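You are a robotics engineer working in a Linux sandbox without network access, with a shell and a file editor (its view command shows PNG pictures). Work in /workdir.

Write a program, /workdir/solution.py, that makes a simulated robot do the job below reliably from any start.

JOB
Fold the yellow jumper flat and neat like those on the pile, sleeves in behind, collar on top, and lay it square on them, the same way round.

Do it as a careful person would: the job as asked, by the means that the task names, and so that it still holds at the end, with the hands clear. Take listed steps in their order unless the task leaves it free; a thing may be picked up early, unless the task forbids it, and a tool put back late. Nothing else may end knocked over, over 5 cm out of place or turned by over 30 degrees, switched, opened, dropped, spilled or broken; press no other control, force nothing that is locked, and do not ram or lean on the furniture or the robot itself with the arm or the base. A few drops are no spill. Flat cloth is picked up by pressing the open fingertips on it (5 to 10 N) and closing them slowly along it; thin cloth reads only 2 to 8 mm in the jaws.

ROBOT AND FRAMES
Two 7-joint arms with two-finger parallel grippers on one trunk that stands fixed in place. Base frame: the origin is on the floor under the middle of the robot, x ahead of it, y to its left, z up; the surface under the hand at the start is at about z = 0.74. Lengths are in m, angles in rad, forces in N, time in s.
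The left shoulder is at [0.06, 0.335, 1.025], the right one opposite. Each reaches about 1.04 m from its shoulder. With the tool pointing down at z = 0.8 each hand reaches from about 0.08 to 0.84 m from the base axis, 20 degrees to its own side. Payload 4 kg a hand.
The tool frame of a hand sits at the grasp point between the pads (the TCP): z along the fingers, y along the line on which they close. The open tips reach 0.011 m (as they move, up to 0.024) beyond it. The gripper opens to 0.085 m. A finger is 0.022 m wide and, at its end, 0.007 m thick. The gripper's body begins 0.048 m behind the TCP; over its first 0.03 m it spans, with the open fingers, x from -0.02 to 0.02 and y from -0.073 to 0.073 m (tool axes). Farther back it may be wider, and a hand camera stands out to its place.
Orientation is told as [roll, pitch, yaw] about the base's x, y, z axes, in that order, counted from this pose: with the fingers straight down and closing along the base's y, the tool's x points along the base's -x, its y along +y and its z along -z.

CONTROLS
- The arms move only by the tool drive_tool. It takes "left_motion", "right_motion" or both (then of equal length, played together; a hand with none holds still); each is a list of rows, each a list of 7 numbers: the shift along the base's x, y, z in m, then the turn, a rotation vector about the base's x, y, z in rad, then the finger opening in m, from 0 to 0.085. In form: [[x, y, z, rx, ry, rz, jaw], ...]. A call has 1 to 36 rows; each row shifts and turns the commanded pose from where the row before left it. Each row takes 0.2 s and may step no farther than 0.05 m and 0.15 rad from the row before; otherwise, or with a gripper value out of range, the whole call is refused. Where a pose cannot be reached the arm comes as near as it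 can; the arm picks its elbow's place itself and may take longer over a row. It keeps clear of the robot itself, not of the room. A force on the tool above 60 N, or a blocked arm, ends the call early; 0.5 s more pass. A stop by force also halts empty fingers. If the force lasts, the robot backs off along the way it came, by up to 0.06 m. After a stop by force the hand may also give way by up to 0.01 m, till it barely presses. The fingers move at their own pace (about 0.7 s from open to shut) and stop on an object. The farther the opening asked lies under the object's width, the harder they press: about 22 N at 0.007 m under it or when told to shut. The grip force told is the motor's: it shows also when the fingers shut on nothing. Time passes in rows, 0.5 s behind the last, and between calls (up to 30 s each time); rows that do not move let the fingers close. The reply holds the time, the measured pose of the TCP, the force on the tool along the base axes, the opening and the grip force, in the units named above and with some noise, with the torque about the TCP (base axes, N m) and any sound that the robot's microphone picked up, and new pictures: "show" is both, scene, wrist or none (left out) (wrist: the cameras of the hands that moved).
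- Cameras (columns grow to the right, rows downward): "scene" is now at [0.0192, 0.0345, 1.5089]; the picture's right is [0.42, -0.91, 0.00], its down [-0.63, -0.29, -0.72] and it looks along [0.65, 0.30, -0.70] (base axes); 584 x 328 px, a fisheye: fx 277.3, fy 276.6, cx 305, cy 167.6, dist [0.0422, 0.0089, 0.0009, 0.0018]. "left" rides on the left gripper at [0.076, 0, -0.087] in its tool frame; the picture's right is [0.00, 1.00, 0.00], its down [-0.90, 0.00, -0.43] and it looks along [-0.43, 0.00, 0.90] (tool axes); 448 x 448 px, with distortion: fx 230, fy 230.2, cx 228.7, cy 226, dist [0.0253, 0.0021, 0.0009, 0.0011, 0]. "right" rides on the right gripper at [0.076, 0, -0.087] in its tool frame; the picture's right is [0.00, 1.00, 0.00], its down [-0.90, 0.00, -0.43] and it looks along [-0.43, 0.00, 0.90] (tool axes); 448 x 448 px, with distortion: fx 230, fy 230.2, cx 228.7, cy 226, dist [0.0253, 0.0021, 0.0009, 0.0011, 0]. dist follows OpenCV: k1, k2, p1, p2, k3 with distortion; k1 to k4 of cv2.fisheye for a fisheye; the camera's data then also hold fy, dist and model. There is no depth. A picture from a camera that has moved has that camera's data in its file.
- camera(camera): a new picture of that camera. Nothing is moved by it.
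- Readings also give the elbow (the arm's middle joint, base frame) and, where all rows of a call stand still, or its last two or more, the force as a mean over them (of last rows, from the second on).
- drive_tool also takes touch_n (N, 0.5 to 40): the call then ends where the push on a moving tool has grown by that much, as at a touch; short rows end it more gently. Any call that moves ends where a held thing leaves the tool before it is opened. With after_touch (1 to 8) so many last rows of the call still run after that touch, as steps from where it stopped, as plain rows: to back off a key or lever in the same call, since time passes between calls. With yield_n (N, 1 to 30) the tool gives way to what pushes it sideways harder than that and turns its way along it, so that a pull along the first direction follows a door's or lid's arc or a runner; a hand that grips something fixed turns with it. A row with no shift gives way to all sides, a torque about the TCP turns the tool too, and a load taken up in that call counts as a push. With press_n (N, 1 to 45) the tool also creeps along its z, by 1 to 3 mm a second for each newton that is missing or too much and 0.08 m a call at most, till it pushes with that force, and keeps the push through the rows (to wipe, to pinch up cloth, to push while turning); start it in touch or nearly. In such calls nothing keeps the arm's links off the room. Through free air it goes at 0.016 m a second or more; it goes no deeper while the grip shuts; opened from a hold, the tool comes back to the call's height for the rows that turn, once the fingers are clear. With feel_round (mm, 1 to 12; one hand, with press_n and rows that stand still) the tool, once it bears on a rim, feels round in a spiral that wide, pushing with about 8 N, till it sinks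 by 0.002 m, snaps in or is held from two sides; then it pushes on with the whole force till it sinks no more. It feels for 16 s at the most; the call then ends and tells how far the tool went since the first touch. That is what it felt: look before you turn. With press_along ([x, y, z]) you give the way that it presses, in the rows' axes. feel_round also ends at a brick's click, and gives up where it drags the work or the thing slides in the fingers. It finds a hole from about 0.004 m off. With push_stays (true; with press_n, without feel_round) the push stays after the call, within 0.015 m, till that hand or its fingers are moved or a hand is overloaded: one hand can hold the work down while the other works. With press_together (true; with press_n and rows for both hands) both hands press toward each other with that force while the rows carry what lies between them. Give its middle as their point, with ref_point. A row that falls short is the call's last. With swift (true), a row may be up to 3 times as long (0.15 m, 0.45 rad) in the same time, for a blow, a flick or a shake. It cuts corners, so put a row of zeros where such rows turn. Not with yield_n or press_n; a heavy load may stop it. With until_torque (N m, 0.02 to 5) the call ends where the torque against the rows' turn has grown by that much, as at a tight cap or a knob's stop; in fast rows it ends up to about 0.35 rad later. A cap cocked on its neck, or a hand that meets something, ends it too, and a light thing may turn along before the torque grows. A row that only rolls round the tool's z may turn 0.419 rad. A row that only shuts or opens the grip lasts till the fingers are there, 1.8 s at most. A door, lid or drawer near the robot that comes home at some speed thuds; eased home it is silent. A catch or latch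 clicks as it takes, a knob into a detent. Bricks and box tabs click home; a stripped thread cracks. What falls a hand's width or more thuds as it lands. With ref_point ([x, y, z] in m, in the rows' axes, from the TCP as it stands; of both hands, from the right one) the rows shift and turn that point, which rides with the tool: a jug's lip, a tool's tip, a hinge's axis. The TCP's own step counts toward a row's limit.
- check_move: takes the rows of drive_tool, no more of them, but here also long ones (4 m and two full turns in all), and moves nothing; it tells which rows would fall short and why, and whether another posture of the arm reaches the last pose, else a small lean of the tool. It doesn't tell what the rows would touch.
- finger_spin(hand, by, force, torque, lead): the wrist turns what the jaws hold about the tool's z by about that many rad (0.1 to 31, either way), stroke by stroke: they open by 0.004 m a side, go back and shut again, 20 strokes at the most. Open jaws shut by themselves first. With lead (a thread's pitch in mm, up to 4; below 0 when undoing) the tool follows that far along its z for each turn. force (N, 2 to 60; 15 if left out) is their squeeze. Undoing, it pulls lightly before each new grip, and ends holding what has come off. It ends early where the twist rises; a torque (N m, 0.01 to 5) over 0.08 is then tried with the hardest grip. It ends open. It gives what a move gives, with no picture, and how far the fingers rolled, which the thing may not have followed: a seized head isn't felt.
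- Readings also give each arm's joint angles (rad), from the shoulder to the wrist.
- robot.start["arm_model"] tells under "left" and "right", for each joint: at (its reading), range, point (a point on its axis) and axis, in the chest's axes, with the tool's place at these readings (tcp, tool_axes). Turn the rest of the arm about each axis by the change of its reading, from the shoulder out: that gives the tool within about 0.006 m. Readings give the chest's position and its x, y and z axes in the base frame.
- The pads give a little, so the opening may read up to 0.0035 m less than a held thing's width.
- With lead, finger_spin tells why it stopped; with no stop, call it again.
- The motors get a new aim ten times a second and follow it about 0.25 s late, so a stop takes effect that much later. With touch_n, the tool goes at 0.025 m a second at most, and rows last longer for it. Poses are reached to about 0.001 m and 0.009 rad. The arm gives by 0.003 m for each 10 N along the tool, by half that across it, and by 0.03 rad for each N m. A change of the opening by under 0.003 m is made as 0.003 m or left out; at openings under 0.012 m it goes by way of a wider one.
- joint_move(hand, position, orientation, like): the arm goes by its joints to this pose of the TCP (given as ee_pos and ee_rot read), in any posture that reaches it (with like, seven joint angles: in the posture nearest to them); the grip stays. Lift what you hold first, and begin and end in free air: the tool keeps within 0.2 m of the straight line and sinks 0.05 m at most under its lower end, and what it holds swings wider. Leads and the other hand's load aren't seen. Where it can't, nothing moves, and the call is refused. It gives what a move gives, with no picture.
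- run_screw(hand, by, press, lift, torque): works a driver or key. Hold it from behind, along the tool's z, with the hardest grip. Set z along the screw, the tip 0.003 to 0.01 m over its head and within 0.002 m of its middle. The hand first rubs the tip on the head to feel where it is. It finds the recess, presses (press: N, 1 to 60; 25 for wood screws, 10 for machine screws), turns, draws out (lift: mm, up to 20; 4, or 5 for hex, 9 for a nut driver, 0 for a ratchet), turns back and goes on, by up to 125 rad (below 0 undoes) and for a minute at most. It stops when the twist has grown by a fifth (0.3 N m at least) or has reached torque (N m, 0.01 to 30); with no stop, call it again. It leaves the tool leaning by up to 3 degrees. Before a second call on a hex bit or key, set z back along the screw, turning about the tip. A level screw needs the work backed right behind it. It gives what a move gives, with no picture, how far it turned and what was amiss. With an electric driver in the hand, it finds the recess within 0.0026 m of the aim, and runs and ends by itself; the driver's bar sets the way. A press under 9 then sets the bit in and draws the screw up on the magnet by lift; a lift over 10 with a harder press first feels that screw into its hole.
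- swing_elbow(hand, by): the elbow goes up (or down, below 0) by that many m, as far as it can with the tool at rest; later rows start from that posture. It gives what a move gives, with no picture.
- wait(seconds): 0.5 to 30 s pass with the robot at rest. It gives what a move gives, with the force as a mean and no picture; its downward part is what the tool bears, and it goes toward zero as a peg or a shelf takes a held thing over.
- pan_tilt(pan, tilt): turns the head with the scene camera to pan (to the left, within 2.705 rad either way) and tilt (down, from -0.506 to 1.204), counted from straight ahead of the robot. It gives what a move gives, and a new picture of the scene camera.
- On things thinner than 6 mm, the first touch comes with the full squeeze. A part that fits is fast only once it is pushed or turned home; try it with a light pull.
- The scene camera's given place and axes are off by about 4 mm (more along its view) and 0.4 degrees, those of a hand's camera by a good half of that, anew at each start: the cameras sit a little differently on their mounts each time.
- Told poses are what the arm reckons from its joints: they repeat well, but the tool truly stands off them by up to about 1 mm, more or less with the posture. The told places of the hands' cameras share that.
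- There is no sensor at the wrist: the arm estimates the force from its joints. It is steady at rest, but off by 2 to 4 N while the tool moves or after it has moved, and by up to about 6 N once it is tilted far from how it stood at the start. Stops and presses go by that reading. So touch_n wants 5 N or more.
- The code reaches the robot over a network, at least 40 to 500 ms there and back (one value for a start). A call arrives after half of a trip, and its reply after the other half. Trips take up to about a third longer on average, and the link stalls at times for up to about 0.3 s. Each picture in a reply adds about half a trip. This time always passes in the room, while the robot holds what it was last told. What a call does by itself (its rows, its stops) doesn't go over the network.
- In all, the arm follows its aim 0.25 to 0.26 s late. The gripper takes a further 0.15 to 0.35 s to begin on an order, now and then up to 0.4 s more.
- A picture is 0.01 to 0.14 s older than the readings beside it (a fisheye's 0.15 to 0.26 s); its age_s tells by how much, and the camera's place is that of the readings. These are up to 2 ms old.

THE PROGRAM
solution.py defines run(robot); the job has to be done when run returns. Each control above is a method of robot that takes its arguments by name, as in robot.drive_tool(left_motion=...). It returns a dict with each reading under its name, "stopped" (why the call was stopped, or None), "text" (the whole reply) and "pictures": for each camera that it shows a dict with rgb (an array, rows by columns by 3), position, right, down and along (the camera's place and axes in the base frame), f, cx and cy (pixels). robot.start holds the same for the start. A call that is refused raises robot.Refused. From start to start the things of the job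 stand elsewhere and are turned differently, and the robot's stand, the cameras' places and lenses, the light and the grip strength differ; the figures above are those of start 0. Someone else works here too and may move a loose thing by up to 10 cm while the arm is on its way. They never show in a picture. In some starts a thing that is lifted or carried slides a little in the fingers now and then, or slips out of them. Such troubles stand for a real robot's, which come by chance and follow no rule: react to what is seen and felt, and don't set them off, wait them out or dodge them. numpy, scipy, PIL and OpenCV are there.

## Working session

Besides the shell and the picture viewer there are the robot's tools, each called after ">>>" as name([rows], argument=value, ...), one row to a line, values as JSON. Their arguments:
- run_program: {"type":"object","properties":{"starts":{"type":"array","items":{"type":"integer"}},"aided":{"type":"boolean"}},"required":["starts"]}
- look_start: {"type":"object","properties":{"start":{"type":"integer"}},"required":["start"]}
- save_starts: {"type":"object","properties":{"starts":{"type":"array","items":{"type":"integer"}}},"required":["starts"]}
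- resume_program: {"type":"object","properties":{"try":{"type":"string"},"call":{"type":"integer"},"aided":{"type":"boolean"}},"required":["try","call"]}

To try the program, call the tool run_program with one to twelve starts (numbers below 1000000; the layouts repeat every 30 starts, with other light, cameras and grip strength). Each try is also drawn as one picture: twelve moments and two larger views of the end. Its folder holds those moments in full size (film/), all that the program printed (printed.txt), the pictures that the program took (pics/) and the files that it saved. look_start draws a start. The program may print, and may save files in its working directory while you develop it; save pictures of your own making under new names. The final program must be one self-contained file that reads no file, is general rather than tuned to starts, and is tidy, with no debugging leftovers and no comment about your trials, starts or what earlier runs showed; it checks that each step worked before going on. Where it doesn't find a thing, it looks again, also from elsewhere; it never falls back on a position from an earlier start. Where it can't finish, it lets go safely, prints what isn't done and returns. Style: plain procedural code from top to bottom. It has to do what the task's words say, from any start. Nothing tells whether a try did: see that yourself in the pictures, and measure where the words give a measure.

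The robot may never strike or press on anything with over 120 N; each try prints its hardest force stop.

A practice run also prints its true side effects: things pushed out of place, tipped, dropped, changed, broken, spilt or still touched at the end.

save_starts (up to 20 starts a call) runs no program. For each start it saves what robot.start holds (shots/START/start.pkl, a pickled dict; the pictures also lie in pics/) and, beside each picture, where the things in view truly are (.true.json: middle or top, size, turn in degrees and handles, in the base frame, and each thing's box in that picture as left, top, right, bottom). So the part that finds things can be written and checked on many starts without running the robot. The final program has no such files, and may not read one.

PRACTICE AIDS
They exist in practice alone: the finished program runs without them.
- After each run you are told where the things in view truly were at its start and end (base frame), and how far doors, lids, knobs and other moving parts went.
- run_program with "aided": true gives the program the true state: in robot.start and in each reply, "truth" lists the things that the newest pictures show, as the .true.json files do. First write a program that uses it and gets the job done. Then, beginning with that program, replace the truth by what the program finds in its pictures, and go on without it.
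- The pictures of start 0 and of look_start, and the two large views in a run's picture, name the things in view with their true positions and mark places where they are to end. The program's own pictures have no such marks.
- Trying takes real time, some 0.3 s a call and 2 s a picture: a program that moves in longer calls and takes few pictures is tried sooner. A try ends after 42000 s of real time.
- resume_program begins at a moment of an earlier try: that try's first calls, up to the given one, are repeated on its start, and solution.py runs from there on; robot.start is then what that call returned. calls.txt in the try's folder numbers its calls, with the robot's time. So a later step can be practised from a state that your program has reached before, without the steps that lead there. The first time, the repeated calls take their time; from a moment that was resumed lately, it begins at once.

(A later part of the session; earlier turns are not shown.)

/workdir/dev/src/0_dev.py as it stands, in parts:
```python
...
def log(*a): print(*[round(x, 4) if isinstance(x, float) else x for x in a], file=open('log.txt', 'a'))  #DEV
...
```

```bash
cd /workdir; cat dev/src/3_steps.py
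```

```text
# ---------------------------------------------------------------- handling cloth

def holds(hand):
    return job.reply[hand + "_finger_gap"] > 0.0008


def carry(ways, **options):
    """Move hands that hold cloth, and check that they still do."""
    reply = move(ways, **options)
    if not all(holds(hand) for hand in ways):
        raise Setback("the cloth has slipped from the fingers")
    return reply


def pinch(cloth, grips, opening, least_lean=0.0, one_sided=False, floor=TABLE, yaws=None):
    """Pinch up cloth.  grips gives each hand a point and the line to close along.

    With one_sided, the finger that the line points away from stays on the point
    and the other one sweeps the cloth up to it.  Returns the points that were taken.
    """
    hover, lines, points = {}, {}, {}
    for hand, (point, line) in grips.items():
        yaw = nearest_yaw(heading(line) + np.pi / 2, yaws[hand] if yaws else azimuth(hand, point))
        turn = attitude(hand, at(point, floor + 0.07), yaw, least_lean, level=True)
        lines[hand] = turn.apply([0, 1, 0])[:2]
        lines[hand] *= np.sign(lines[hand] @ line) * opening / 2 * one_sided
        hover[hand] = [pose(hand, point + lines[hand], floor - TABLE + 0.13, yaw_of(turn), least_lean, opening),
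                       (at(point + lines[hand], floor + 0.07), turn, opening)]
        halfway = (job.position[hand] + hover[hand][0][0]) / 2
        middle_yaw = azimuth(hand, halfway) + wrap(yaw_of(turn) - azimuth(hand, point)) / 2
        hover[hand].insert(0, (halfway, attitude(hand, halfway, middle_yaw), opening))
    pictures = move(hover, show="wrist")["pictures"]
    ways = {}
    for hand, (point, _) in grips.items():
        point = points[hand] = point + shift_seen(pictures[hand], cloth, point)
        z = floor + finger_drop(job.turn[hand], opening) - 0.0003
        ways[hand] = [(at(point + lines[hand], z + 0.012), None, None), (at(point + lines[hand], z), None, None)]
        for shut, follow, lift in ((1, 0, 0.0003), (2, 1, 0.0006), (3, 2, 0.0009), (3, 3, 0.0012), (3, 3, 0.0014)):
            ways[hand].append((at(point + lines[hand] * (1 - follow / 3), z + lift), None, opening * (1 - shut / 3)))
    move(ways)
    move({hand: [(job.position[hand] + [0, 0, 0.012], None, None)] for hand in grips}, show=DEV.show)
    for hand in grips:
        if job.reply[hand + "_finger_force"] < 12 and job.reply[hand + "_finger_gap"] > 0.0045:
            move({hand: [(None, None, 0.003), (None, None, 0.0)]})
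    if not all(holds(hand) for hand in grips):
        raise Setback("a pinch took no cloth")
    return points


def set_down(hand, point, yaw, least_lean=0.0, floor=TABLE, opening=0.04):
    """The waypoint at which the fingers can open just over a point."""
    turn = attitude(hand, at(point, floor + 0.04), yaw, least_lean)
    return at(point, floor + max(finger_drop(turn, opening), finger_drop(turn, 0.0)) + 0.003), turn, None


def let_go(hands, opening=0.04):
    """Open the fingers where they are and take the hands up."""
    move({hand: [(None, None, opening), (job.position[hand] + [0, 0, 0.04], None, None),
                 (at(job.position[hand], max(TRAVEL + 0.01, job.position[hand][2] + 0.05)), None, None)]
          for hand in hands})


def put_down():
    """After a setback: lower onto the table whatever is still held, and let go."""
    holding = [hand for hand in HANDS if job.opening[hand] == 0 and holds(hand)]
    high = [hand for hand in holding if job.position[hand][2] > TABLE + 0.07]
    for hand in HANDS:
        if hand not in high and job.opening[hand] < WIDE_OPEN:
            let_go([hand])
    for hand in high:
        free = GRID[job.room > 0.14]
        point = free[np.argmin(np.linalg.norm(free - job.position[hand][:2], axis=1) + strain(hand, free))]
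        yaw = azimuth(hand, point)
        move({hand: [pose(hand, point, max(job.position[hand][2] - TABLE, 0.2), yaw), pose(hand, point, 0.08, yaw)]})
        let_go([hand], WIDE_OPEN)


# ---------------------------------------------------------------- opening the jumper

def hanging_length(picture, hand):
    """How far the cloth hangs down from a hand."""
    position = job.position[hand]
    heights = np.arange(TABLE, position[2] - 0.15, 0.005)
    across = left_of(unit(position[:2] - picture["position"][:2]))
    points = np.tile(position[:2] + np.outer(np.arange(-0.07, 0.07, 0.003), across), (len(heights), 1, 1))
    seen = (sort_colours(colours(picture, points, heights[:, None], True)) == CLOTH).sum(1) >= 3
    return position[2] - (heights[np.argmax(seen)] if seen.any() else heights[-1])


def pinch_end(cloth, hand, end):
    pinch(cloth, {hand: (spot(end, 0, -0.02), left_of(end[1]))}, 0.06)


def take_lowest_end(holder):
    """Let the jumper hang from one hand, trail its lowest end on the table and take that with the other.

    Returns the length that hung.
    """
    taker = OTHER[holder]
    trail = place_for_trail(taker)
    start, over = job.position[holder][:2], spot(trail, 0, 0.02)
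    yaw = azimuth(holder, over)
    carry({holder: [pose(holder, start, 0.15, yaw_of(job.turn[holder])), pose(holder, (start + over) / 2, 0.42, yaw),
                    pose(holder, over, 0.62, yaw), pose(holder, over, 0.77, yaw)]})
    length = hanging_length(scene_picture(), holder)
    log("length", length)  #DEV
    ahead = [spot(trail, 0, v) for v in (0.06, 0.2, 0.36)]
    heights = [length - 0.02, length - 0.14, max(length - 0.29, 0.15)]
    carry({holder: [pose(holder, point, height, azimuth(holder, point)) for point, height in zip(ahead, heights)]})
    cloth = find_cloth([scene_picture()])
    if cloth is None:
        raise Setback("the trailing end does not show")
    u, v = local(trail, cloth.points)
    end = end_of(cloth, cloth.points[np.argmin(v + (abs(u) > 0.15))])
    log("end", end, local(trail, end[0]))  #DEV
    pinch_end(cloth, taker, end)
    return length


def lay_by_cuffs(length):
    """Stretch the jumper between its cuffs and lay it down so that its hem lies open."""
    half = min(length - 0.06, 0.66) / 2
    place, side = place_for_cuffs(half)
    path = [(half - 0.08, 0.03, 0.42), (half, 0.03, 0.40), (half, 0.03, 0.29), (half - 0.01, -0.17, 0.13),
            (0.22, -0.26, 0.07)]
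    ways = {}
    for hand in HANDS:
        points = [(spot(place, side * SIGN[hand] * u, v), height) for u, v, height in path]
        ways[hand] = [pose(hand, point, height, azimuth(hand, point)) for point, height in points]
        first = at(job.position[hand], max(job.position[hand][2], TABLE + 0.2))
        ways[hand].insert(0, (first, attitude(hand, first, yaw_of(job.turn[hand])), None))
    carry({hand: way[:3] for hand, way in ways.items()}, show=DEV.scene)
    carry({hand: way[3:] for hand, way in ways.items()})
    let_go(HANDS, 0.06)
    job.middle = spot(place, 0, -0.11)


def open_by_cuffs(cloth, hand, end):
    """Take one end, pass from lowest end to lowest end until both cuffs are held, and lay them out."""
    pinch_end(cloth, hand, end)
    for _ in range(3):
        length = take_lowest_end(hand)
        if length > 0.61:
            return lay_by_cuffs(length)
        move({hand: [pose(hand, job.position[hand][:2], 0.12, yaw_of(job.turn[hand]))]})
        move({hand: [(None, None, WIDE_OPEN), parking(hand)]})
        hand = OTHER[hand]
    raise Setback("the cuffs were not found")


def lay_by_hem(cloth, hem, face_up=False):
    """Hang the jumper from the corners of its hem and lay it out flat."""
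    corners = {side: spot(hem, side * (HEM_HALF - 0.026), -0.013) for side in (1, -1)}
    side = max((1, -1), key=lambda s: arm_gap(corners[s], corners[-s]))
    grips = {hand: (corners[side * SIGN[hand]], side * SIGN[hand] * left_of(hem[1])) for hand in HANDS}
    points = pinch(cloth, grips, 0.036, 0.25, one_sided=True)
    half = np.linalg.norm(points["left"] - points["right"]) / 2
    if face_up:  #DEV
        place, side = choose_place([(0.14, -0.17), (0.17, 0.1), (0.12, 0.345)], pairs((0.11, -0.12), (0.11, 0.33), (0.12, 0.04), (0.12, 0.04)), [-job.side], -job.pile[1])  #DEV
    else:  #DEV
        place, side = place_for_folding()
    yaw = heading(side * place[1])
    ways = {}
    for hand in HANDS:
        path = [spot(place, side * SIGN[hand] * half, v) for v in (-0.16, -0.04, 0.2, 0.332)]
        ways[hand] = [pose(hand, points[hand], 0.12, yaw_of(job.turn[hand]), 0.25),
                      pose(hand, (points[hand] + path[0]) / 2, 0.38, yaw, 0.25), pose(hand, path[0], 0.6, yaw, 0.25)]
        ways[hand] += [pose(hand, point, height, yaw, 0.25) for point, height in zip(path, (0.55, 0.335, 0.11))]
        ways[hand].append(set_down(hand, path[3], yaw, 0.25))
    carry({hand: way[:3] for hand, way in ways.items()}, show=DEV.scene)
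    carry({hand: way[3:] for hand, way in ways.items()})
    if DEV.V.get("early") and not face_up:  #DEV
        carry({hand: [pose(hand, spot(place, side * SIGN[hand] * 0.085, 0.332), 0.04, yaw - SIGN[hand] * 0.0, 0.25), set_down(hand, spot(place, side * SIGN[hand] * 0.066, 0.332), yaw, 0.25)] for hand in HANDS})  #DEV
        let_go(HANDS, 0.02); job.middle = spot(place, 0, 0.1); return place  #DEV
    let_go(HANDS)
    job.middle = spot(place, 0, 0.1)
    return place


def lay_by_shoulders(cloth, body, u0):  #DEV
    side = max((1, -1), key=lambda s: arm_gap(spot(body, s * u0, 0), spot(body, -s * u0, 0)))  #DEV
    top = 0.002 + (u0 - 0.047) * 0.47  #DEV
    grips = {hand: (spot(body, side * SIGN[hand] * u0, top + 0.026), -body[1]) for hand in HANDS}  #DEV
    yaws = {hand: heading(-side * SIGN[hand] * left_of(body[1])) for hand in HANDS}  #DEV
    points = pinch(cloth, grips, 0.036, 0.5, one_sided=True, yaws=yaws)  #DEV
    half = np.linalg.norm(points["left"] - points["right"]) / 2  #DEV
    place, side = choose_place([(0.15, 0.0), (0.19, 0.2), (0.17, 0.35)], pairs((0.11, 0.36), (0.1, 0.33), (0.07, 0.02), (0.07, 0.33)), [job.side], job.pile[1])  #DEV
    f = heading(side * place[1]); ways = {}  #DEV
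    for hand in HANDS:  #DEV
        y0 = f - SIGN[hand] * np.pi / 2; y1 = y0 + SIGN[hand] * DEV.V.get("air", 0) * side  #DEV
        path = [spot(place, side * SIGN[hand] * half, v) for v in (0.39, 0.36, 0.17, top + 0.026)]  #DEV
        ways[hand] = [pose(hand, points[hand], 0.15, yaw_of(job.turn[hand]), 0.5), pose(hand, (points[hand] + path[0]) / 2, 0.4, y0, 0.5), pose(hand, path[0], 0.4, y1, 0.4)]  #DEV
        ways[hand] += [pose(hand, point, height, y1, 0.4) for point, height in zip(path[1:], (0.31, 0.11))] + [set_down(hand, path[3], y1, 0.4)]  #DEV
    carry({hand: way[:3] for hand, way in ways.items()}, show="scene")  #DEV
    carry({hand: way[3:] for hand, way in ways.items()})  #DEV
    let_go(HANDS); job.middle = spot(place, 0, 0.17)  #DEV
    return place  #DEV


def lay_out():
    """Bring the jumper to lie flat and face down.  Returns its map, its frame and its length."""
    cloth = look()
    laid = None
    for _ in range(DEV.V.get("rounds", 4)):
        hem = find_hem(cloth)
        if laid is not None and DEV.V.get("early"):  #DEV
            hem = (spot(laid, 0, LENGTH), laid[1])  #DEV
        if hem is None:
            end = find_tip(cloth)
            open_by_cuffs(cloth, "left" if end[0][1] > cloth.points[:, 1].mean() else "right", end)
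            laid = None
        else:
            body, length = find_body(cloth, hem)
            face_up = cloth.white.sum() * CELL ** 2 > 0.001
            log("body", body, length, "white", cloth.white.sum() * CELL ** 2)  #DEV
            if DEV.V.get("sh") and laid is not None and length > 0.28:  #DEV
                laid = lay_by_shoulders(cloth, body, DEV.V["sh"]); cloth = look(); hem = find_hem(cloth)  #DEV
                return (cloth,) + (find_body(cloth, hem) if hem else (laid, LENGTH))  #DEV
            if laid is not None and length > 0.3 and not face_up:
                return cloth, body, length
            laid = lay_by_hem(cloth, hem, DEV.V.get("sh"))
        cloth = look()
    raise Setback("the jumper does not lie flat")


# ---------------------------------------------------------------- folding

def hand_for(*points):
    return min(HANDS, key=lambda hand: sum(strain(hand, point) + 0.1 * distance(hand, point) for point in points))


def fold_sleeve(cloth, body, side):
    """Carry a cuff over the back, which folds the armhole in, and lay the sleeve toward the hem."""
    cuff = find_cuff(cloth, body, side)
    log("cuff", side, cuff, cuff and local(body, cuff[0]), cuff and local((0 * body[0], body[1]), cuff[1]))  #DEV
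    if cuff is None or local(body, cuff[0])[1] > 0.2:
        return
    reach = SLEEVE - 0.03
    pulled = (2 * FOLD - ARMHOLE[0] - reach * np.cos(SLEEVE_SLOPE), ARMHOLE[1] + reach * np.sin(SLEEVE_SLOPE))
    path = [(0.27, 0.0, 0.13), (0.2, 0.16, 0.19), (0.0, 0.22, 0.14), pulled + (0.04,)]
    points = [spot(body, side * u, v) for u, v, _ in path]
    grip, rest = spot(cuff, 0, -0.028), spot(body, -side * 0.035, 0.3)
    hand = hand_for(grip, points[0], points[-1])
    aim = heading(spot(body, -side * 0.1, 0.27) - spot(body, 0, 0.093))
    swing = wrap(aim - heading(cuff[1]) - side * 1.9) + side * 1.9 - side * DEV.V.get("twist", 0) * np.pi
    pinch(cloth, {hand: (grip, cuff[1])}, 0.036, one_sided=True, yaws={hand: azimuth(hand, points[1]) - swing / 2})
    yaw = yaw_of(job.turn[hand])
    way = [pose(hand, grip, 0.07, yaw)]
    way += [pose(hand, point, height, yaw + swing * share)
            for point, (_, _, height), share in zip(points, path, (0.3, 0.6, 0.85, 1))]
    carry({hand: way}, show=DEV.scene)
    carry({hand: [set_down(hand, rest, yaw + swing, opening=0.03)]})
    let_go([hand], 0.03)


def sticking_out(cloth, body, length):
    """The point (u, v) that lies farthest outside the strip that the sides are folded to."""
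    u, v = local(body, cloth.points)
    worst = abs(u) > abs(u).max() - 0.004
    best = np.argmax(abs(u))
    worst &= (np.sign(u) == np.sign(u[best])) & (abs(v - v[best]) < 0.08)
    return u[best], np.clip(v[worst].mean(), 0.03, length - 0.015)


def fold_in(cloth, body, u, v):
    """Fold the edge at (u, v) over onto the back, about the strip's side."""
    side, flap = np.sign(u), abs(u) - FOLD
    grip = spot(body, u - side * 0.022, v)
    goal = spot(body, side * (FOLD - flap + 0.002), v)
    hand = hand_for(grip, goal)
    pinch(cloth, {hand: (grip, side * left_of(body[1]))}, 0.032, one_sided=True)
    yaw = yaw_of(job.turn[hand])
    carry({hand: [pose(hand, spot(body, side * FOLD, v), 0.025 + 0.6 * flap, yaw), set_down(hand, goal, yaw, opening=0.025)]})
    let_go([hand], 0.025)


def fold_sides(cloth, body, length):
    """Fold the sleeves and both sides onto the back, to the width of the pile."""
    for side in (1, -1):
        fold_sleeve(cloth, body, side)
        cloth = look(0.42)
    for _ in range(DEV.V.get("fixes", 4)):
        u, v = sticking_out(cloth, body, length)
        log("out", u, v)  #DEV
        if abs(u) < FOLD + 0.014:
            break
        fold_in(cloth, body, u, v)
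        cloth = look(0.42)
    return cloth


def pair_grips(frame, u, v, line):
    """Grips for both hands at u to either side, and the yaws that turn their cameras inward."""
    side = max((1, -1), key=lambda s: arm_gap(spot(frame, s * u, v[s]), spot(frame, -s * u, v[-s])))
    grips = {hand: (spot(frame, side * SIGN[hand] * u, v[side * SIGN[hand]]), line[side * SIGN[hand]]) for hand in HANDS}
    return grips, {hand: heading(side * frame[1]) - SIGN[hand] * 1.2 for hand in HANDS}


def fold_in_half(cloth, body):
    """Bring the shoulders over onto the hem.  Returns the frame of the packet's middle."""
    middle = (spot(body, 0, LENGTH / 2), body[1])
    top, hem = (np.median([edge_along(cloth, spot(middle, u, 0), s * body[1]) for u in (-0.04, 0, 0.04)]) for s in (-1, 1))
    shoulders = {s: 0.026 - edge_along(cloth, spot(middle, s * 0.066, 0), -body[1]) for s in (1, -1)}
    log("top", top, "hem", hem, shoulders)  #DEV
    grips, yaws = pair_grips(middle, 0.066, shoulders, {1: -body[1], -1: -body[1]})
    points = pinch(cloth, grips, 0.036, PAIR_LEAN, one_sided=True, yaws=yaws)
    crease = (hem - top) / 2
    ways = {}
    for hand, point in points.items():
        u, v = local(middle, point)
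        yaw, goal = yaw_of(job.turn[hand]), 2 * crease - v + 0.008
        ways[hand] = [pose(hand, spot(middle, u, v + (goal - v) * share), height, yaw, PAIR_LEAN)
                      for share, height in ((0.15, 0.08), (0.5, 0.135), (0.85, 0.075))]
        ways[hand].append(set_down(hand, spot(middle, u, goal), yaw, PAIR_LEAN, TABLE + 0.003))
    carry(ways, show=DEV.scene)
    let_go(HANDS)
    job.middle = spot(middle, 0, (crease + hem) / 2)
    return job.middle, body[1]


def measure_packet(cloth, packet):
    """The frame of the packet's middle, and its width and length."""
    middle, sides, angle = cv2.minAreaRect(cloth.points.astype(np.float32))
    turn = wrap(4 * (np.radians(angle) - heading(packet[1]))) / 4
    frame = (np.array(middle), toward(heading(packet[1]) + turn))
    size = np.ptp(local(frame, cloth.points), axis=1)
    log("packet", frame, size, "fill", len(cloth.points) * CELL ** 2 / size.prod())  #DEV
    return frame, size


def lay_on_pile(cloth, packet):
    """Take the packet by its collar end, through all layers, and draw it onto the pile."""
    packet, size = measure_packet(cloth, packet)
    kind = DEV.V.get("T", 1)
    way = -1 if kind in (4, 5) else 1
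    axis = way * packet[1]
    frame, goal = (packet[0], axis), (job.pile[0], way * job.pile[1])
    ends = {s: edge_along(cloth, spot(frame, s * 0.062, 0), axis) - 0.03 for s in (1, -1)}
    if kind == 2:
        grips, yaws = pair_grips(frame, size[0] / 2 - 0.03, ends, {s: unit(axis + s * left_of(axis)) for s in (1, -1)})
    elif kind == 3:
        grips, yaws = pair_grips(frame, size[0] / 2 - 0.028, {s: ends[s] + 0.008 for s in (1, -1)}, {s: s * left_of(axis) for s in (1, -1)})
        yaws = None
    elif kind in (5, 6):
        point = spot(frame, 0, edge_along(cloth, frame[0], axis) - 0.03)
        grips, yaws = {hand_for(point, job.pile[0]): (point, axis)}, None
    else:
        grips, yaws = pair_grips(frame, 0.062, ends, {1: axis, -1: axis})
    lean = PAIR_LEAN if len(grips) == 2 else 0.0
    points = pinch(cloth, grips, 0.045, lean, one_sided=True, yaws=yaws)
    turn, height = wrap(heading(goal[1]) - heading(axis)), job.pile_top - TABLE
    ways = {}
    for hand, point in points.items():
        u, v = local(frame, point)
        yaw = yaw_of(job.turn[hand])
        ways[hand] = [pose(hand, spot(frame, u, v - 0.03), 0.09, yaw, lean), pose(hand, spot(frame, u, v - 0.08), height + 0.2, yaw, lean),
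                      pose(hand, spot(goal, u, -0.09), height + 0.2, yaw + turn, lean),
                      pose(hand, spot(goal, u, -0.07), height + 0.155, yaw + turn, lean),
                      pose(hand, spot(goal, u, v - 0.045), height + 0.075, yaw + turn, lean),
                      set_down(hand, spot(goal, u, v), yaw + turn, lean, job.pile_top, 0.045)]
    carry({hand: way[:3] for hand, way in ways.items()}, show=DEV.scene)
    carry({hand: way[3:] for hand, way in ways.items()}, show=DEV.show)
    let_go(list(grips), 0.045)


def run(robot):
    job.robot, job.position, job.turn = robot, {}, {}
    job.opening = {hand: WIDE_OPEN for hand in HANDS}
    take_readings(robot.start)
    job.middle = (job.position["left"][:2] + job.position["right"][:2]) / 2
    job.pile_top = TABLE + 0.05
    DEV.V = variant(robot); DEV.show, DEV.scene = "wrist", "scene"; log(DEV.V)  #DEV
    survey()
    for attempt in range(3):
        try:
            cloth, body, length = lay_out()
            break
        except Setback as setback:
            print(setback); log("SETBACK", setback)
            put_down()
    else:
        return
    try:
        cloth = fold_sides(cloth, body, length)
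        packet = fold_in_half(cloth, body)
        cloth = look(0.35, TABLE + 0.01)
        measure_pile(job.pile[0])
        lay_on_pile(cloth, packet)
    except Setback as setback:
        print(setback); log("SETBACK", setback)
        put_down()
    park()
    picture_from_above(job.pile[0], 0.3)
    picture_from_above(job.pile[0], 0.2, back=0.0, yaw_shift=0.0)
    park()
    print("real", round(time.time() - DEV.t0))  #DEV
```

```bash
cd /workdir; cat dev/tops.py dev/strip.py dev/m.py dev/build.py dev/mock.py dev/hooks.py; nproc; free -g
```

```text
#!/usr/bin/env python3
# tops.py out run starts [half=0.3] [px=200] [first:last]: top views from the looks, one row per start
import sys,glob,cv2,numpy as np; sys.path.insert(0,'/workdir/dev'); import cam
out,run,starts=sys.argv[1:4]; half=float(sys.argv[4]) if len(sys.argv)>4 else .3; px=int(sys.argv[5]) if len(sys.argv)>5 else 200
sl=slice(*[int(x) if x else None for x in sys.argv[6].split(':')]) if len(sys.argv)>6 else slice(None)
rows=[]
for s in starts.split(','):
    ims=[]
    for f in sorted(glob.glob(f'runs/{run}_start{s}/*_cloth.npz'))[sl]:
        n=f.split('/')[-1][:3]; g=glob.glob(f'runs/{run}_start{s}/{n}_*.png')
        if not g: continue
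        p=cam.load(g[0]); m=np.load(f)['mask']; P=np.argwhere(m)*.002+[.1,-.9]; c=(P.min(0)+P.max(0))/2
        im=cam.ortho(p,.745,c[0]-half,c[0]+half,c[1]-half,c[1]+half,2*half/px)[:px,:px,::-1].copy()
        im=cv2.convertScaleAbs(im,alpha=150/max(np.median(im[...,1]),60)*.9); cv2.putText(im,s+' '+n,(2,11),0,.4,(0,0,255),1); ims.append(im)
    if ims: rows.append(np.hstack(ims))
W=max(r.shape[1] for r in rows); cols=max(1,1900//W); rows=[cv2.copyMakeBorder(r,0,0,0,W-r.shape[1],0) for r in rows]; rows+=[rows[0]*0]*(-len(rows)%cols)
cv2.imwrite(out,np.vstack([np.hstack(rows[i:i+cols]) for i in range(0,len(rows),cols)]))
#!/usr/bin/env python3
# strip.py out run starts pattern [crop scale]: one row per start
import sys,glob,cv2,numpy as np,re
out,run,starts,pat=sys.argv[1:5]; sc=float(sys.argv[5]) if len(sys.argv)>5 else .6
rows=[]
for s in starts.split(','):
    ims=[]
    for f in sorted(glob.glob(f'runs/{run}_start{s}/[0-9]*.png')):
        n=f.split('/')[-1][:-4]
        if not re.search(pat,n): continue
        im=cv2.imread(f)
        if im.shape[1]==584: im=im[:,92:492]
        im=cv2.resize(im,None,fx=sc*328/im.shape[0],fy=sc*328/im.shape[0],interpolation=cv2.INTER_AREA)
        cv2.putText(im,s+' '+n,(2,11),0,.38,(0,0,255),1); ims.append(im)
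    if ims: H=min(i.shape[0] for i in ims); rows.append(np.hstack([i[:H] for i in ims]))
W=max(r.shape[1] for r in rows)
cv2.imwrite(out,np.vstack([cv2.copyMakeBorder(r,0,0,0,W-r.shape[1],0) for r in rows]))
#!/usr/bin/env python3
# montage: m.py out cols scale files...
import sys,cv2,numpy as np,os
out,cols,sc=sys.argv[1],int(sys.argv[2]),float(sys.argv[3])
ims=[]
for f in sys.argv[4:]:
    im=cv2.imread(f); im=cv2.resize(im,None,fx=sc,fy=sc,interpolation=cv2.INTER_CUBIC if sc>1 else cv2.INTER_AREA)
    p=f.split('/'); cv2.putText(im,(p[1] if len(p)>2 else '')+' '+p[-1][:-4],(3,14),0,0.45,(0,0,255),1); ims.append(im)
H=max(i.shape[0] for i in ims);W=max(i.shape[1] for i in ims)
ims=[cv2.copyMakeBorder(i,0,H-i.shape[0],0,W-i.shape[1],0) for i in ims]
ims+=[ims[0]*0]*(-len(ims)%cols)
cv2.imwrite(out,np.vstack([np.hstack(ims[i:i+cols]) for i in range(0,len(ims),cols)]))
import sys,glob,re
src=''.join(open(f).read() for f in sorted(glob.glob('/workdir/dev/src/[1-9]_*.py')))
if len(sys.argv)>1 and sys.argv[1]=='final':
    src=''.join(l for l in src.splitlines(True) if not l.rstrip().endswith('#DEV'))
else:
    src=src.replace('job = SimpleNamespace()\n','job = SimpleNamespace()\n'+open('/workdir/dev/src/0_dev.py').read(),1)
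open(sys.argv[2] if len(sys.argv)>2 else '/workdir/solution.py','w').write(src)
# kinematic mock with a drawn scene: finds plain bugs and unreachable rows
import sys,os,pickle,glob,json,traceback; sys.path.insert(0,'/workdir/dev'); os.makedirs('/tmp/mock',exist_ok=True); os.chdir('/tmp/mock')
import sol; from sol import *
sol.keep=lambda *a:None; sol.draw=lambda *a:None
class R:
    class Refused(Exception): pass
    def __init__(s,i):
        s.start=pickle.load(open(f'/workdir/shots/{i}/start.pkl','rb'))
        t=json.load(open(glob.glob(f'/workdir/shots/{i}/pics/*scene.true.json')[0])); t=t['things'] if isinstance(t,dict) else t
        h=[x for x in t if x['name']=='yellow jumper'][0]; p=max([x for x in t if 'folded' in x['name']],key=lambda x:x['centre'][2])
        s.pile=(np.array(p['centre'][:2]),toward(np.radians(p['yaw']+90))); find_table([s.start['pictures']['scene']]); P=GRID[job.table]; s.lo,s.hi=P.min(0),P.max(0)
        if s.hi[1]-s.lo[1]<1.1: s.hi[1]=s.lo[1]+1.2
        s.p={k:np.array(s.start[k+'_ee_pos']) for k in HANDS}; s.q={k:Rotation.from_euler('xyz',s.start[k+'_ee_rot']) for k in HANDS}; s.g={k:.085 for k in HANDS}
        s.scene=dict(s.start['pictures']['scene']); s.t=0; s.worst={}; s.near={}; s.awake=0
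        f=(np.array(h['centre'][:2]),s.pile[1]); s.shape(f,[(.09,.09),(-.07,.09),(-.07,.08),(-.15,.08),(-.15,.03),(-.07,.03),(-.07,-.09),(.09,-.09)])
    def shape(s,f,pts): s.poly=np.array([spot(f,*q) for q in pts])
    def sym(s,f,pts): s.shape(f,pts+[(-u,v) for u,v in pts[::-1]])
    def render(s,pic):
        H,W=pic['rgb'].shape[:2]; x,y=np.meshgrid((np.arange(W)-pic['cx'])/pic['f'],(np.arange(H)-pic['cy'])/pic['fy']); r=np.hypot(x,y)+1e-9
        if pic['model']=='fisheye':
            t=r/(1+.042*r*r); t=r/(1+.042*t*t+.009*t**4); d=np.stack([x/r*np.sin(t),y/r*np.sin(t),np.cos(t)],-1)
        else: k=1+pic['dist'][0]*r*r*.95; d=np.stack([x/k,y/k,x*0+1],-1)
        d=d@np.array([pic['right'],pic['down'],pic['along']]); hit=lambda z:pic['position'][:2]+d[...,:2]*((z-pic['position'][2])/np.minimum(d[...,2],-1e-3))[...,None]
        im=np.full((H,W,3),40,np.uint8); P=hit(TABLE); im[((P>s.lo)&(P<s.hi)).all(-1)]=(85,130,105)
        m=np.zeros(GRID.shape[:2],np.uint8); cv2.fillPoly(m,[((s.poly-CORNER)/CELL)[:,::-1].round().astype(np.int32)],1); im[lookup(m,hit(TABLE+.004))>0]=(175,130,50)
        for z in (.745,.76,.775,.791):
            u,v=local(s.pile,hit(z)); im[np.maximum(abs(u),abs(v))<.092]=(175,130,50)
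        im[(abs(u)<.092)&((abs(abs(v+.015)-.026)<.003)|(abs(v+.015)/.019+abs(u%.031-.0155)/.014<1))]=(225,210,180)
        for k in HANDS:
            if s.g[k]==0 and s.p[k][2]>1.4:
                a=project(pic,np.array([s.p[k]-[0,0,.3],s.p[k]-[0,0,.7]])).astype(int); cv2.line(im,tuple(a[0].tolist()),tuple(a[1].tolist()),(175,130,50),12)
        return dict(pic,rgb=im)
    def pic(s,c):
        if c=='scene': return s.render(s.scene)
        T=s.q[c].as_matrix()@np.diag([-1,1,-1.]); return s.render(dict(s.start['pictures'][c],position=s.p[c]+T@[.076,0,-.087],right=T@[0,1,0],down=T@unit([-.9,0,-.43]),along=T@unit([-.43,0,.9])))
    def reply(s,cams=()):
        r=dict(stopped=None,text='',time_s=s.t,pictures={c:s.pic(c) for c in cams})
        for k in HANDS: r.update({k+'_ee_pos':s.p[k].tolist(),k+'_ee_rot':s.q[k].as_euler('xyz').tolist(),k+'_force':[0,0,0],k+'_finger_gap':max(s.g[k],.003),k+'_finger_force':20,k+'_joint angles':[0,.5,0,1.3,0,1.3,0]})
        return r
    def balls(s,k):
        T=s.q[k].as_matrix()@np.diag([-1,1,-1.]); w=.03+s.g[k]/2
        B=np.array([[0,0,.012,.012],[0,w-.02,-.055,.025],[0,.02-w,-.055,.025],[0,0,-.1,.045],[.076,.028,-.097,.02],[.076,-.028,-.097,.02]]+[[0,0,-z,.047] for z in (.16,.22,.28,.31)])
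        P=s.p[k]+B[:,:3]@T.T; w=P[-1]-SHOULDER[k]; d=np.linalg.norm(w); el=np.arcsin(w[2]/d)-np.arccos(np.clip((d*d+.314**2-.42**2)/(2*d*.314),-1,1))
        f=np.r_[unit(w[:2])*np.cos(el),np.sin(el)]; return np.r_[P,P[-1]-np.outer([.08,.16,.24,.31],f)],np.r_[B[:,3],[.05]*4],d
    def drive_tool(s,show='none',**kw):
        M={k:kw[k+'_motion'] for k in HANDS if k+'_motion' in kw}; n=len(next(iter(M.values()))); assert 1<=n<=36; c=caller(3)
        if 0 in s.g.values(): s.awake+=n*.2+.8
        for i in range(n):
            for k in M:
                r=np.array(M[k][i]); assert np.linalg.norm(r[:3])<=(.15 if kw.get('swift') else .05) and np.linalg.norm(r[3:6])<=(.45 if kw.get('swift') else .15) and 0<=r[6]<=.085,r
                s.p[k]=s.p[k]+r[:3]; s.q[k]=Rotation.from_rotvec(r[3:6])*s.q[k]; s.g[k]=r[6]
            A,B=s.balls('left'),s.balls('right'); gap=(np.linalg.norm(A[0][:,None]-B[0],axis=-1)-A[1][:,None]-B[1]).min()
            if gap<.012: s.near[c+' arms']=min(s.near.get(c+' arms',1),round(gap,3))
            for k,(P,rad,d) in zip(HANDS,(A,B)):
                if d>.728: s.worst[c]=max(s.worst.get(c,0),round(d,3))
                u,v=local(s.pile,P[:,:2]); g=(np.hypot(np.hypot(np.maximum(abs(u)-.1,0),np.maximum(abs(v)-.1,0)),np.maximum(P[:,2]-.791,0))-rad)[c=='lay_on_pile' or c=='let_go':].min()
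                if g<.005: s.near[c+' pile']=min(s.near.get(c+' pile',1),round(g,3))
                g=(P[1:,2]-rad[1:]).min()-TABLE
                if g<.005: s.near[c+' table']=min(s.near.get(c+' table',1),round(g,3))
        s.t+=n*.2+.5; return s.reply({'none':[],'wrist':list(M),'scene':['scene']}[show] if c in('pinch','look','measure_pile','picture_from_above') or show=='wrist' else [])
    def joint_move(s,hand,position,orientation,like): s.p[hand]=np.array(position); s.q[hand]=Rotation.from_euler('xyz',orientation); return s.reply()
    def pan_tilt(s,pan,tilt):
        a=np.r_[toward(pan)*np.cos(tilt),-np.sin(tilt)]; r=np.r_[-left_of(toward(pan)),0]; s.scene.update(along=a,right=r,down=np.cross(a,r)); return s.reply()
    def camera(s,camera): return dict(pictures={camera:s.pic(camera)})
def caller(k):
    f=sys._getframe(k-1)
    while f.f_code.co_name in('move','carry','<dictcomp>','<listcomp>'): f=f.f_back
    return f.f_code.co_name
def after(name,fn):
    if not hasattr(sol,name): return
    old=getattr(sol,name)
    def new(*a,**k): r=old(*a,**k); fn(r,*a); return r
    setattr(sol,name,new)
L={}
exec(open('/workdir/dev/hooks.py').read())
for i in map(int,sys.argv[1:]):
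    open('log.txt','w'); rb=R(i)
    try: sol.run(rb)
    except Exception: traceback.print_exc()
    print(i,'t',round(rb.t),'held',round(rb.awake),'far',{k:float(v) for k,v in rb.worst.items()},'near',{k:float(v) for k,v in rb.near.items()})
after('place_for_trail',lambda r,*a:L.update(trail=r))
after('hanging_length',lambda r,*a:rb.sym(L['trail'],[(.022,.02),(.05,.2),(.05,.3)]))
after('place_for_cuffs',lambda r,*a:L.update(cuffs=r[0]))
after('lay_by_cuffs',lambda r,*a:rb.sym(L['cuffs'],[(.125,0),(.13,-.12),(.24,-.25),(.2,-.28),(.14,-.21)]))
BODY=[(.125,.345),(.14,.145),(.19,.12),(.16,-.18),(.115,-.18),(.12,.035),(.047,0)]
after('lay_by_hem',lambda r,*a:(L.update(body=r),rb.sym(r,BODY)))
after('lay_by_shoulders',lambda r,*a:(L.update(body=r),rb.sym(r,[(.125,.345),(.13,.28),(.17,.28),(.15,.04),(.047,0)])))
after('fold_sleeve',lambda r,c,b,s:s<0 and rb.sym(L['body'],[(.125,.345),(.088,.15),(.088,.02),(.047,0)]))
after('fold_in',lambda r,*a:rb.sym(L['body'],[(.088,.345),(.088,.02),(.047,0)]))
after('fold_in_half',lambda r,*a:rb.sym(L['body'],[(.088,.345),(.088,.17)]))
2
               total        used        free      shared  buff/cache   available
Mem:               3           0           3           0           0           3
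Swap:              0           0           0
```

```bash
cd /workdir; python3 dev/tops.py dev/o.png 008 21,16,19,6,12,25,22,28,0,17,10 0.32 300 0:3; cat dev/cam.py
```

```text
import numpy as np, cv2, json, pickle
def project(pic, P):
    P=np.asarray(P,float)-np.asarray(pic['position'])
    x,y,z=P@np.asarray(pic['right']),P@np.asarray(pic['down']),P@np.asarray(pic['along'])
    k=pic['dist']
    if pic['model']=='fisheye':
        r=np.hypot(x,y)+1e-12; t=np.arctan2(r,z); t2=t*t
        s=t*(1+t2*(k[0]+t2*(k[1]+t2*(k[2]+t2*k[3]))))/r
        u,v=x*s,y*s; bad=t>1.4
    else:
        bad=z<1e-3; z=np.maximum(z,1e-3); x,y=x/z,y/z; r2=x*x+y*y
        s=1+r2*(k[0]+r2*(k[1]+r2*k[4]))
        u=x*s+2*k[2]*x*y+k[3]*(r2+2*x*x); v=y*s+k[2]*(r2+2*y*y)+2*k[3]*x*y
        bad|=r2>4
    return np.stack([np.where(bad,-1e4,u*pic['f']+pic['cx']),np.where(bad,-1e4,v*pic['fy']+pic['cy'])],-1)
def ortho(pic,z,x0=0.1,x1=1.1,y0=-0.8,y1=1.1,res=0.002):
    xs=np.arange(x1,x0,-res); ys=np.arange(y1,y0,-res)
    X,Y=np.meshgrid(xs,ys,indexing='ij')
    uv=project(pic,np.stack([X,Y,X*0+z],-1)).astype(np.float32)
    return cv2.remap(pic['rgb'],uv[...,0],uv[...,1],cv2.INTER_CUBIC)
def load(path):
    d=json.load(open(path.replace('.png','.json'))); d['rgb']=cv2.imread(path)[...,::-1].copy(); return d
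def save(path,rgb): cv2.imwrite(path,np.ascontiguousarray(rgb[...,::-1]))
```

View /workdir/dev/o.png

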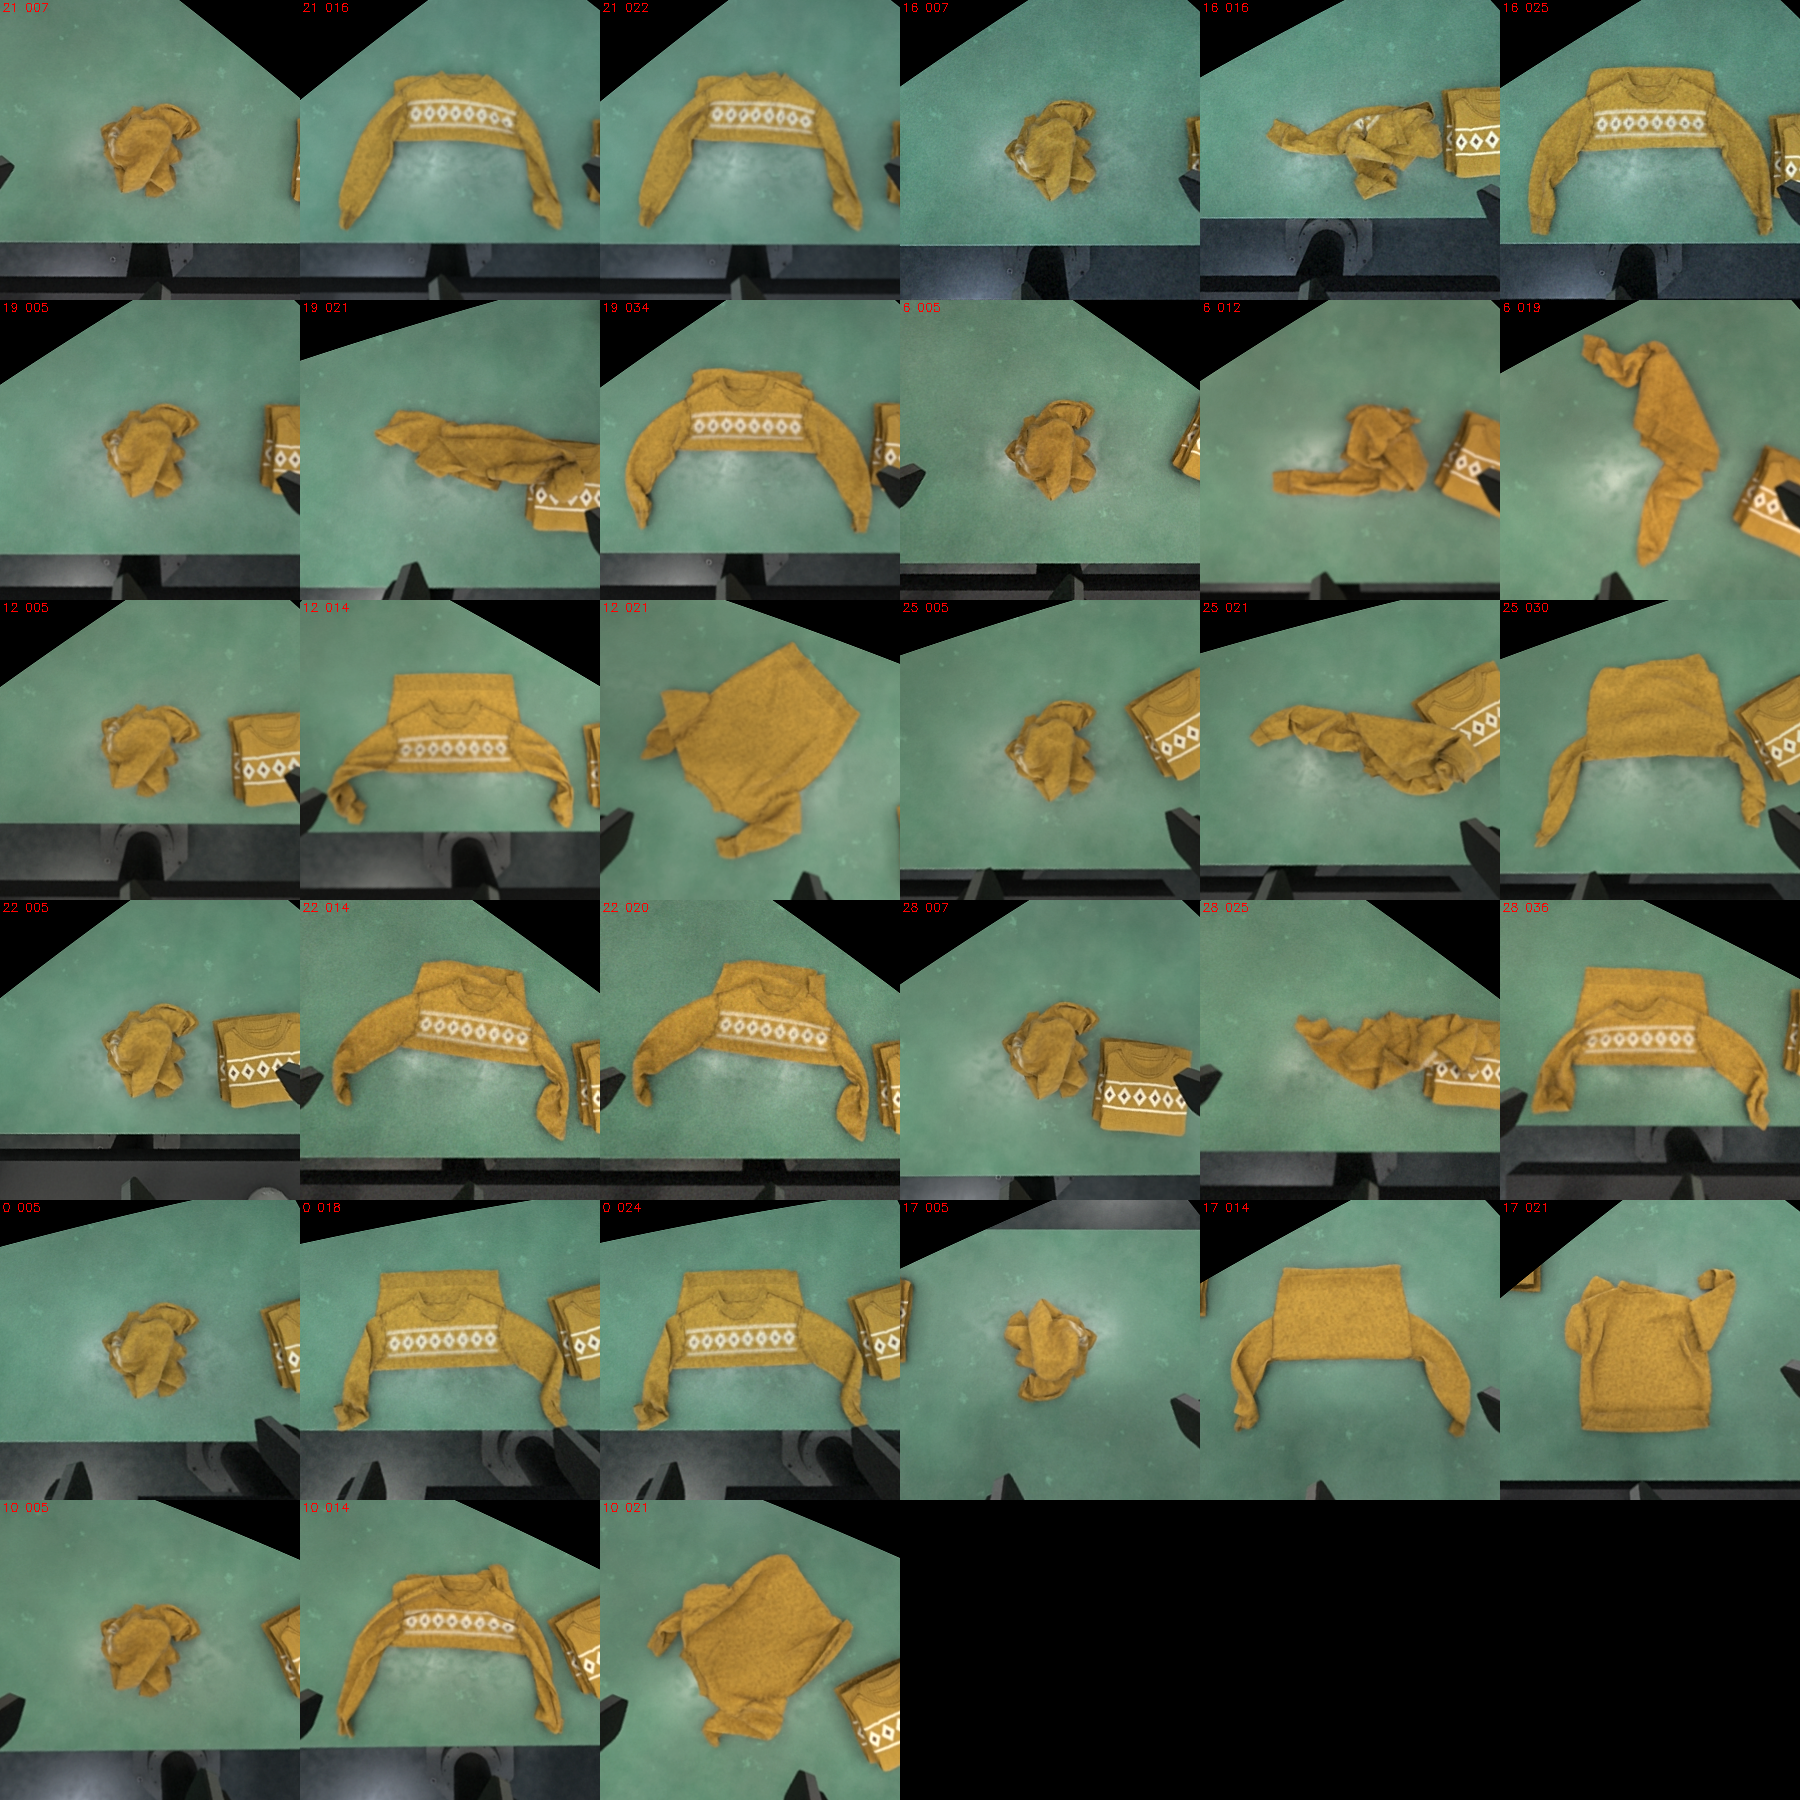

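```bash
cd /workdir; cut -c1-200 runs/008_start12/log.txt | sed -n 8,50p; python3 - <<'E'
import glob,re,cv2,numpy as np
ims=[]
for s in (21,16,19,6,12,25,18,22,28,0,17,10):
    L=open(f'runs/008_start{s}/log.txt').read().split('\n')
    for i,l in enumerate(L):
        if l.startswith('length'):
            a=L[i-1].split()[-1]; b=next((x.split()[-1] for x in L[i:] if x.startswith('  pic')),a)
            row=[cv2.imread(f'runs/008_start{s}/{n}.png')[:,130:450] for n in (a,b)]
            cv2.putText(row[0],f'{s} {l}',(2,14),0,.5,(0,0,255),1); ims.append(np.hstack(row)); break
cv2.imwrite('dev/o.png',np.vstack([np.hstack(ims[i:i+3]) for i in range(0,12,3)]))
E
```

```text
caller t=24.3 real=20  | r [ 0.391 -0.291  1.02 ] err 0.001 F[-1, 0, 1] gap 85.1/0 j[-0.6, -0.0, -0.7, 2.0, -0.0, 1.0, 0.1]
  pic 003_caller_right
caller t=27.9 real=23  | l [0.33  0.511 1.06 ] err 0.000 F[0, 0, 0] gap 85.1/0 j[-0.8, -0.0, -0.2, 1.8, -0.0, 1.2, 0.0] | r [ 0.331 -0.588  1.061] err 0.001 F[0, 1, 0] gap 85.1/0 j[-0.9, 0.1, -0.2, 1.
pile (array([ 0.461, -0.297]), array([0.997, 0.077])) top 0.7862 foot [0.003 0.001]
  pic 004_caller_scene
caller t=35.2 real=30  | r [ 0.442 -0.067  1.14 ] err 0.002 F[0, 0, 1] gap 85.1/0 j[-0.1, 0.3, -1.0, 1.3, 0.3, 1.4, -0.3]
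  pic 005_caller_right
caller t=39.8 real=34  | l [0.33  0.519 1.06 ] err 0.001 F[0, 0, 0] gap 85.1/0 j[-0.8, -0.0, -0.2, 1.8, -0.0, 1.2, 0.0] | r [ 0.331 -0.581  1.062] err 0.001 F[0, 0, -1] gap 85.1/0 j[-0.9, 0.1, -0.2, 1
hem [0.422 0.055 1.757] score 0.5262
caller t=45.5 real=39  | r [ 0.518 -0.115  0.81 ] err 0.001 F[0, 1, 0] gap 60.5/0 j[0.0, 0.9, -0.7, 1.6, 0.7, 1.0, 0.6]
  pic 006_caller_right
shift [ 0.004 -0.   ] agreement 0.89998484
caller t=51.1 real=111  | r [ 0.525 -0.114  0.765] err 0.004 F[0, -1, 6] gap 5.6/16 j[0.1, 0.9, -0.7, 1.6, 0.7, 0.9, 0.5]
caller t=52.3 real=139  | r [ 0.522 -0.114  0.772] err 0.001 F[-1, 0, -1] gap 5.6/16 j[0.0, 0.9, -0.7, 1.6, 0.7, 0.9, 0.6]
  pic 007_caller_right
place (np.float64(0.042026777178365705), (array([0.484, 0.108]), array([-0., -1.])), 1)
caller t=57.6 real=247  | r [0.483 0.088 1.51 ] err 0.001 F[-1, 2, -3] gap 5.6/14 j[0.4, 0.3, -0.7, 0.6, 0.4, 1.3, -0.1]
  pic 008_caller_scene
length 0.6995
caller t=62.0 real=330  | r [ 0.483 -0.253  1.151] err 0.001 F[0, 0, 1] gap 5.2/14 j[-0.2, 0.3, -0.6, 1.2, 0.2, 1.7, -0.1]
  pic 009_caller_scene
end (array([0.557, 0.078]), array([-0.032,  0.999])) (np.float64(0.07277244350679912), np.float64(0.030390827602395004))
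caller t=67.7 real=450  | l [0.557 0.057 0.811] err 0.001 F[1, -1, 1] gap 60.5/0 j[0.2, 0.9, -0.7, 1.4, 0.6, 1.0, 0.6]
  pic 010_caller_left
shift [-0.004 -0.   ] agreement 0.83055997
caller t=77.3 real=680  | l [0.553 0.056 0.766] err 0.006 F[0, -1, 8] gap 6.5/11 j[0.2, 1.0, -0.6, 1.4, 0.6, 0.9, 0.6]
caller t=78.5 real=712  | l [0.552 0.058 0.773] err 0.001 F[1, 0, 0] gap 6.5/10 j[0.2, 1.0, -0.6, 1.4, 0.6, 1.0, 0.6]
  pic 011_caller_left
caller t=80.7 real=764  | l [0.552 0.058 0.773] err 0.001 F[1, 0, 0] gap 5.9/22 j[0.2, 1.0, -0.6, 1.4, 0.6, 1.0, 0.6]
place (np.float64(0.42431592959969644), (array([0.644, 0.076]), array([1., 0.])), 1)
caller t=85.7 real=879  | l [0.674 0.396 1.141] err 0.001 F[1, -2, 0] gap 5.9/22 j[-0.2, 0.7, -0.4, 0.6, 0.3, 1.7, -0.1] | r [ 0.673 -0.242  1.141] err 0.002 F[-1, 3, 0] gap 5.2/15 j[0.0, 0.7, -0.5, 0
  pic 012_caller_scene
caller t=89.5 real=968  | l [0.384 0.296 0.81 ] err 0.001 F[2, 1, 1] gap 5.6/22 j[-0.2, 0.5, -0.4, 2.2, 0.4, 0.5, -0.4] | r [ 0.384 -0.145  0.81 ] err 0.001 F[1, -2, 1] gap 5.2/14 j[0.2, 0.6, -0.5, 2.
caller t=92.2 real=1012  | l [0.384 0.297 0.89 ] err 0.001 F[1, 0, 0] gap 60.5/0 j[-0.3, 0.3, -0.6, 2.1, 0.3, 0.8, -0.3] | r [ 0.385 -0.145  0.891] err 0.001 F[0, 0, 0] gap 59.6/0 j[0.0, 0.4, -0.7, 2.
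caller t=95.9 real=1015  | l [0.33  0.625 1.06 ] err 0.001 F[1, 0, 0] gap 85.1/0 j[-1.0, 0.2, -0.1, 1.6, 0.0, 1.2, -0.0] | r [ 0.33  -0.499  1.059] err 0.002 F[0, 0, -1] gap 85.1/0 j[-0.7, -0.0, -0.2,
  pic 013_caller_scene
caller t=102.0 real=1021  | l [0.446 0.117 1.139] err 0.001 F[2, 1, 0] gap 85.1/0 j[-0.2, 0.2, -0.9, 1.4, 0.2, 1.4, -0.2]
  pic 014_caller_left
caller t=106.6 real=1024  | l [0.331 0.638 1.06 ] err 0.001 F[0, 0, 1] gap 85.1/0 j[-1.0, 0.2, -0.2, 1.6, 0.0, 1.2, -0.0] | r [ 0.33  -0.501  1.06 ] err 0.002 F[-1, 1, 0] gap 85.1/0 j[-0.7, -0.0, -0.2
hem [0.663 0.08  0.   ] score 0.9165
body (array([0.449, 0.08 ]), array([1., 0.])) 0.215 white 0.0098
caller t=111.8 real=1029  | l [0.649 0.198 0.812] err 0.002 F[1, 0, 2] gap 36.4/0 j[0.1, 0.8, -0.3, 1.5, 0.5, 0.7, -0.7] | r [ 0.648 -0.036  0.81 ] err 0.002 F[0, 0, 0] gap 36.4/0 j[0.4, 0.9, -0.3, 1.
  pic 015_caller_right
```

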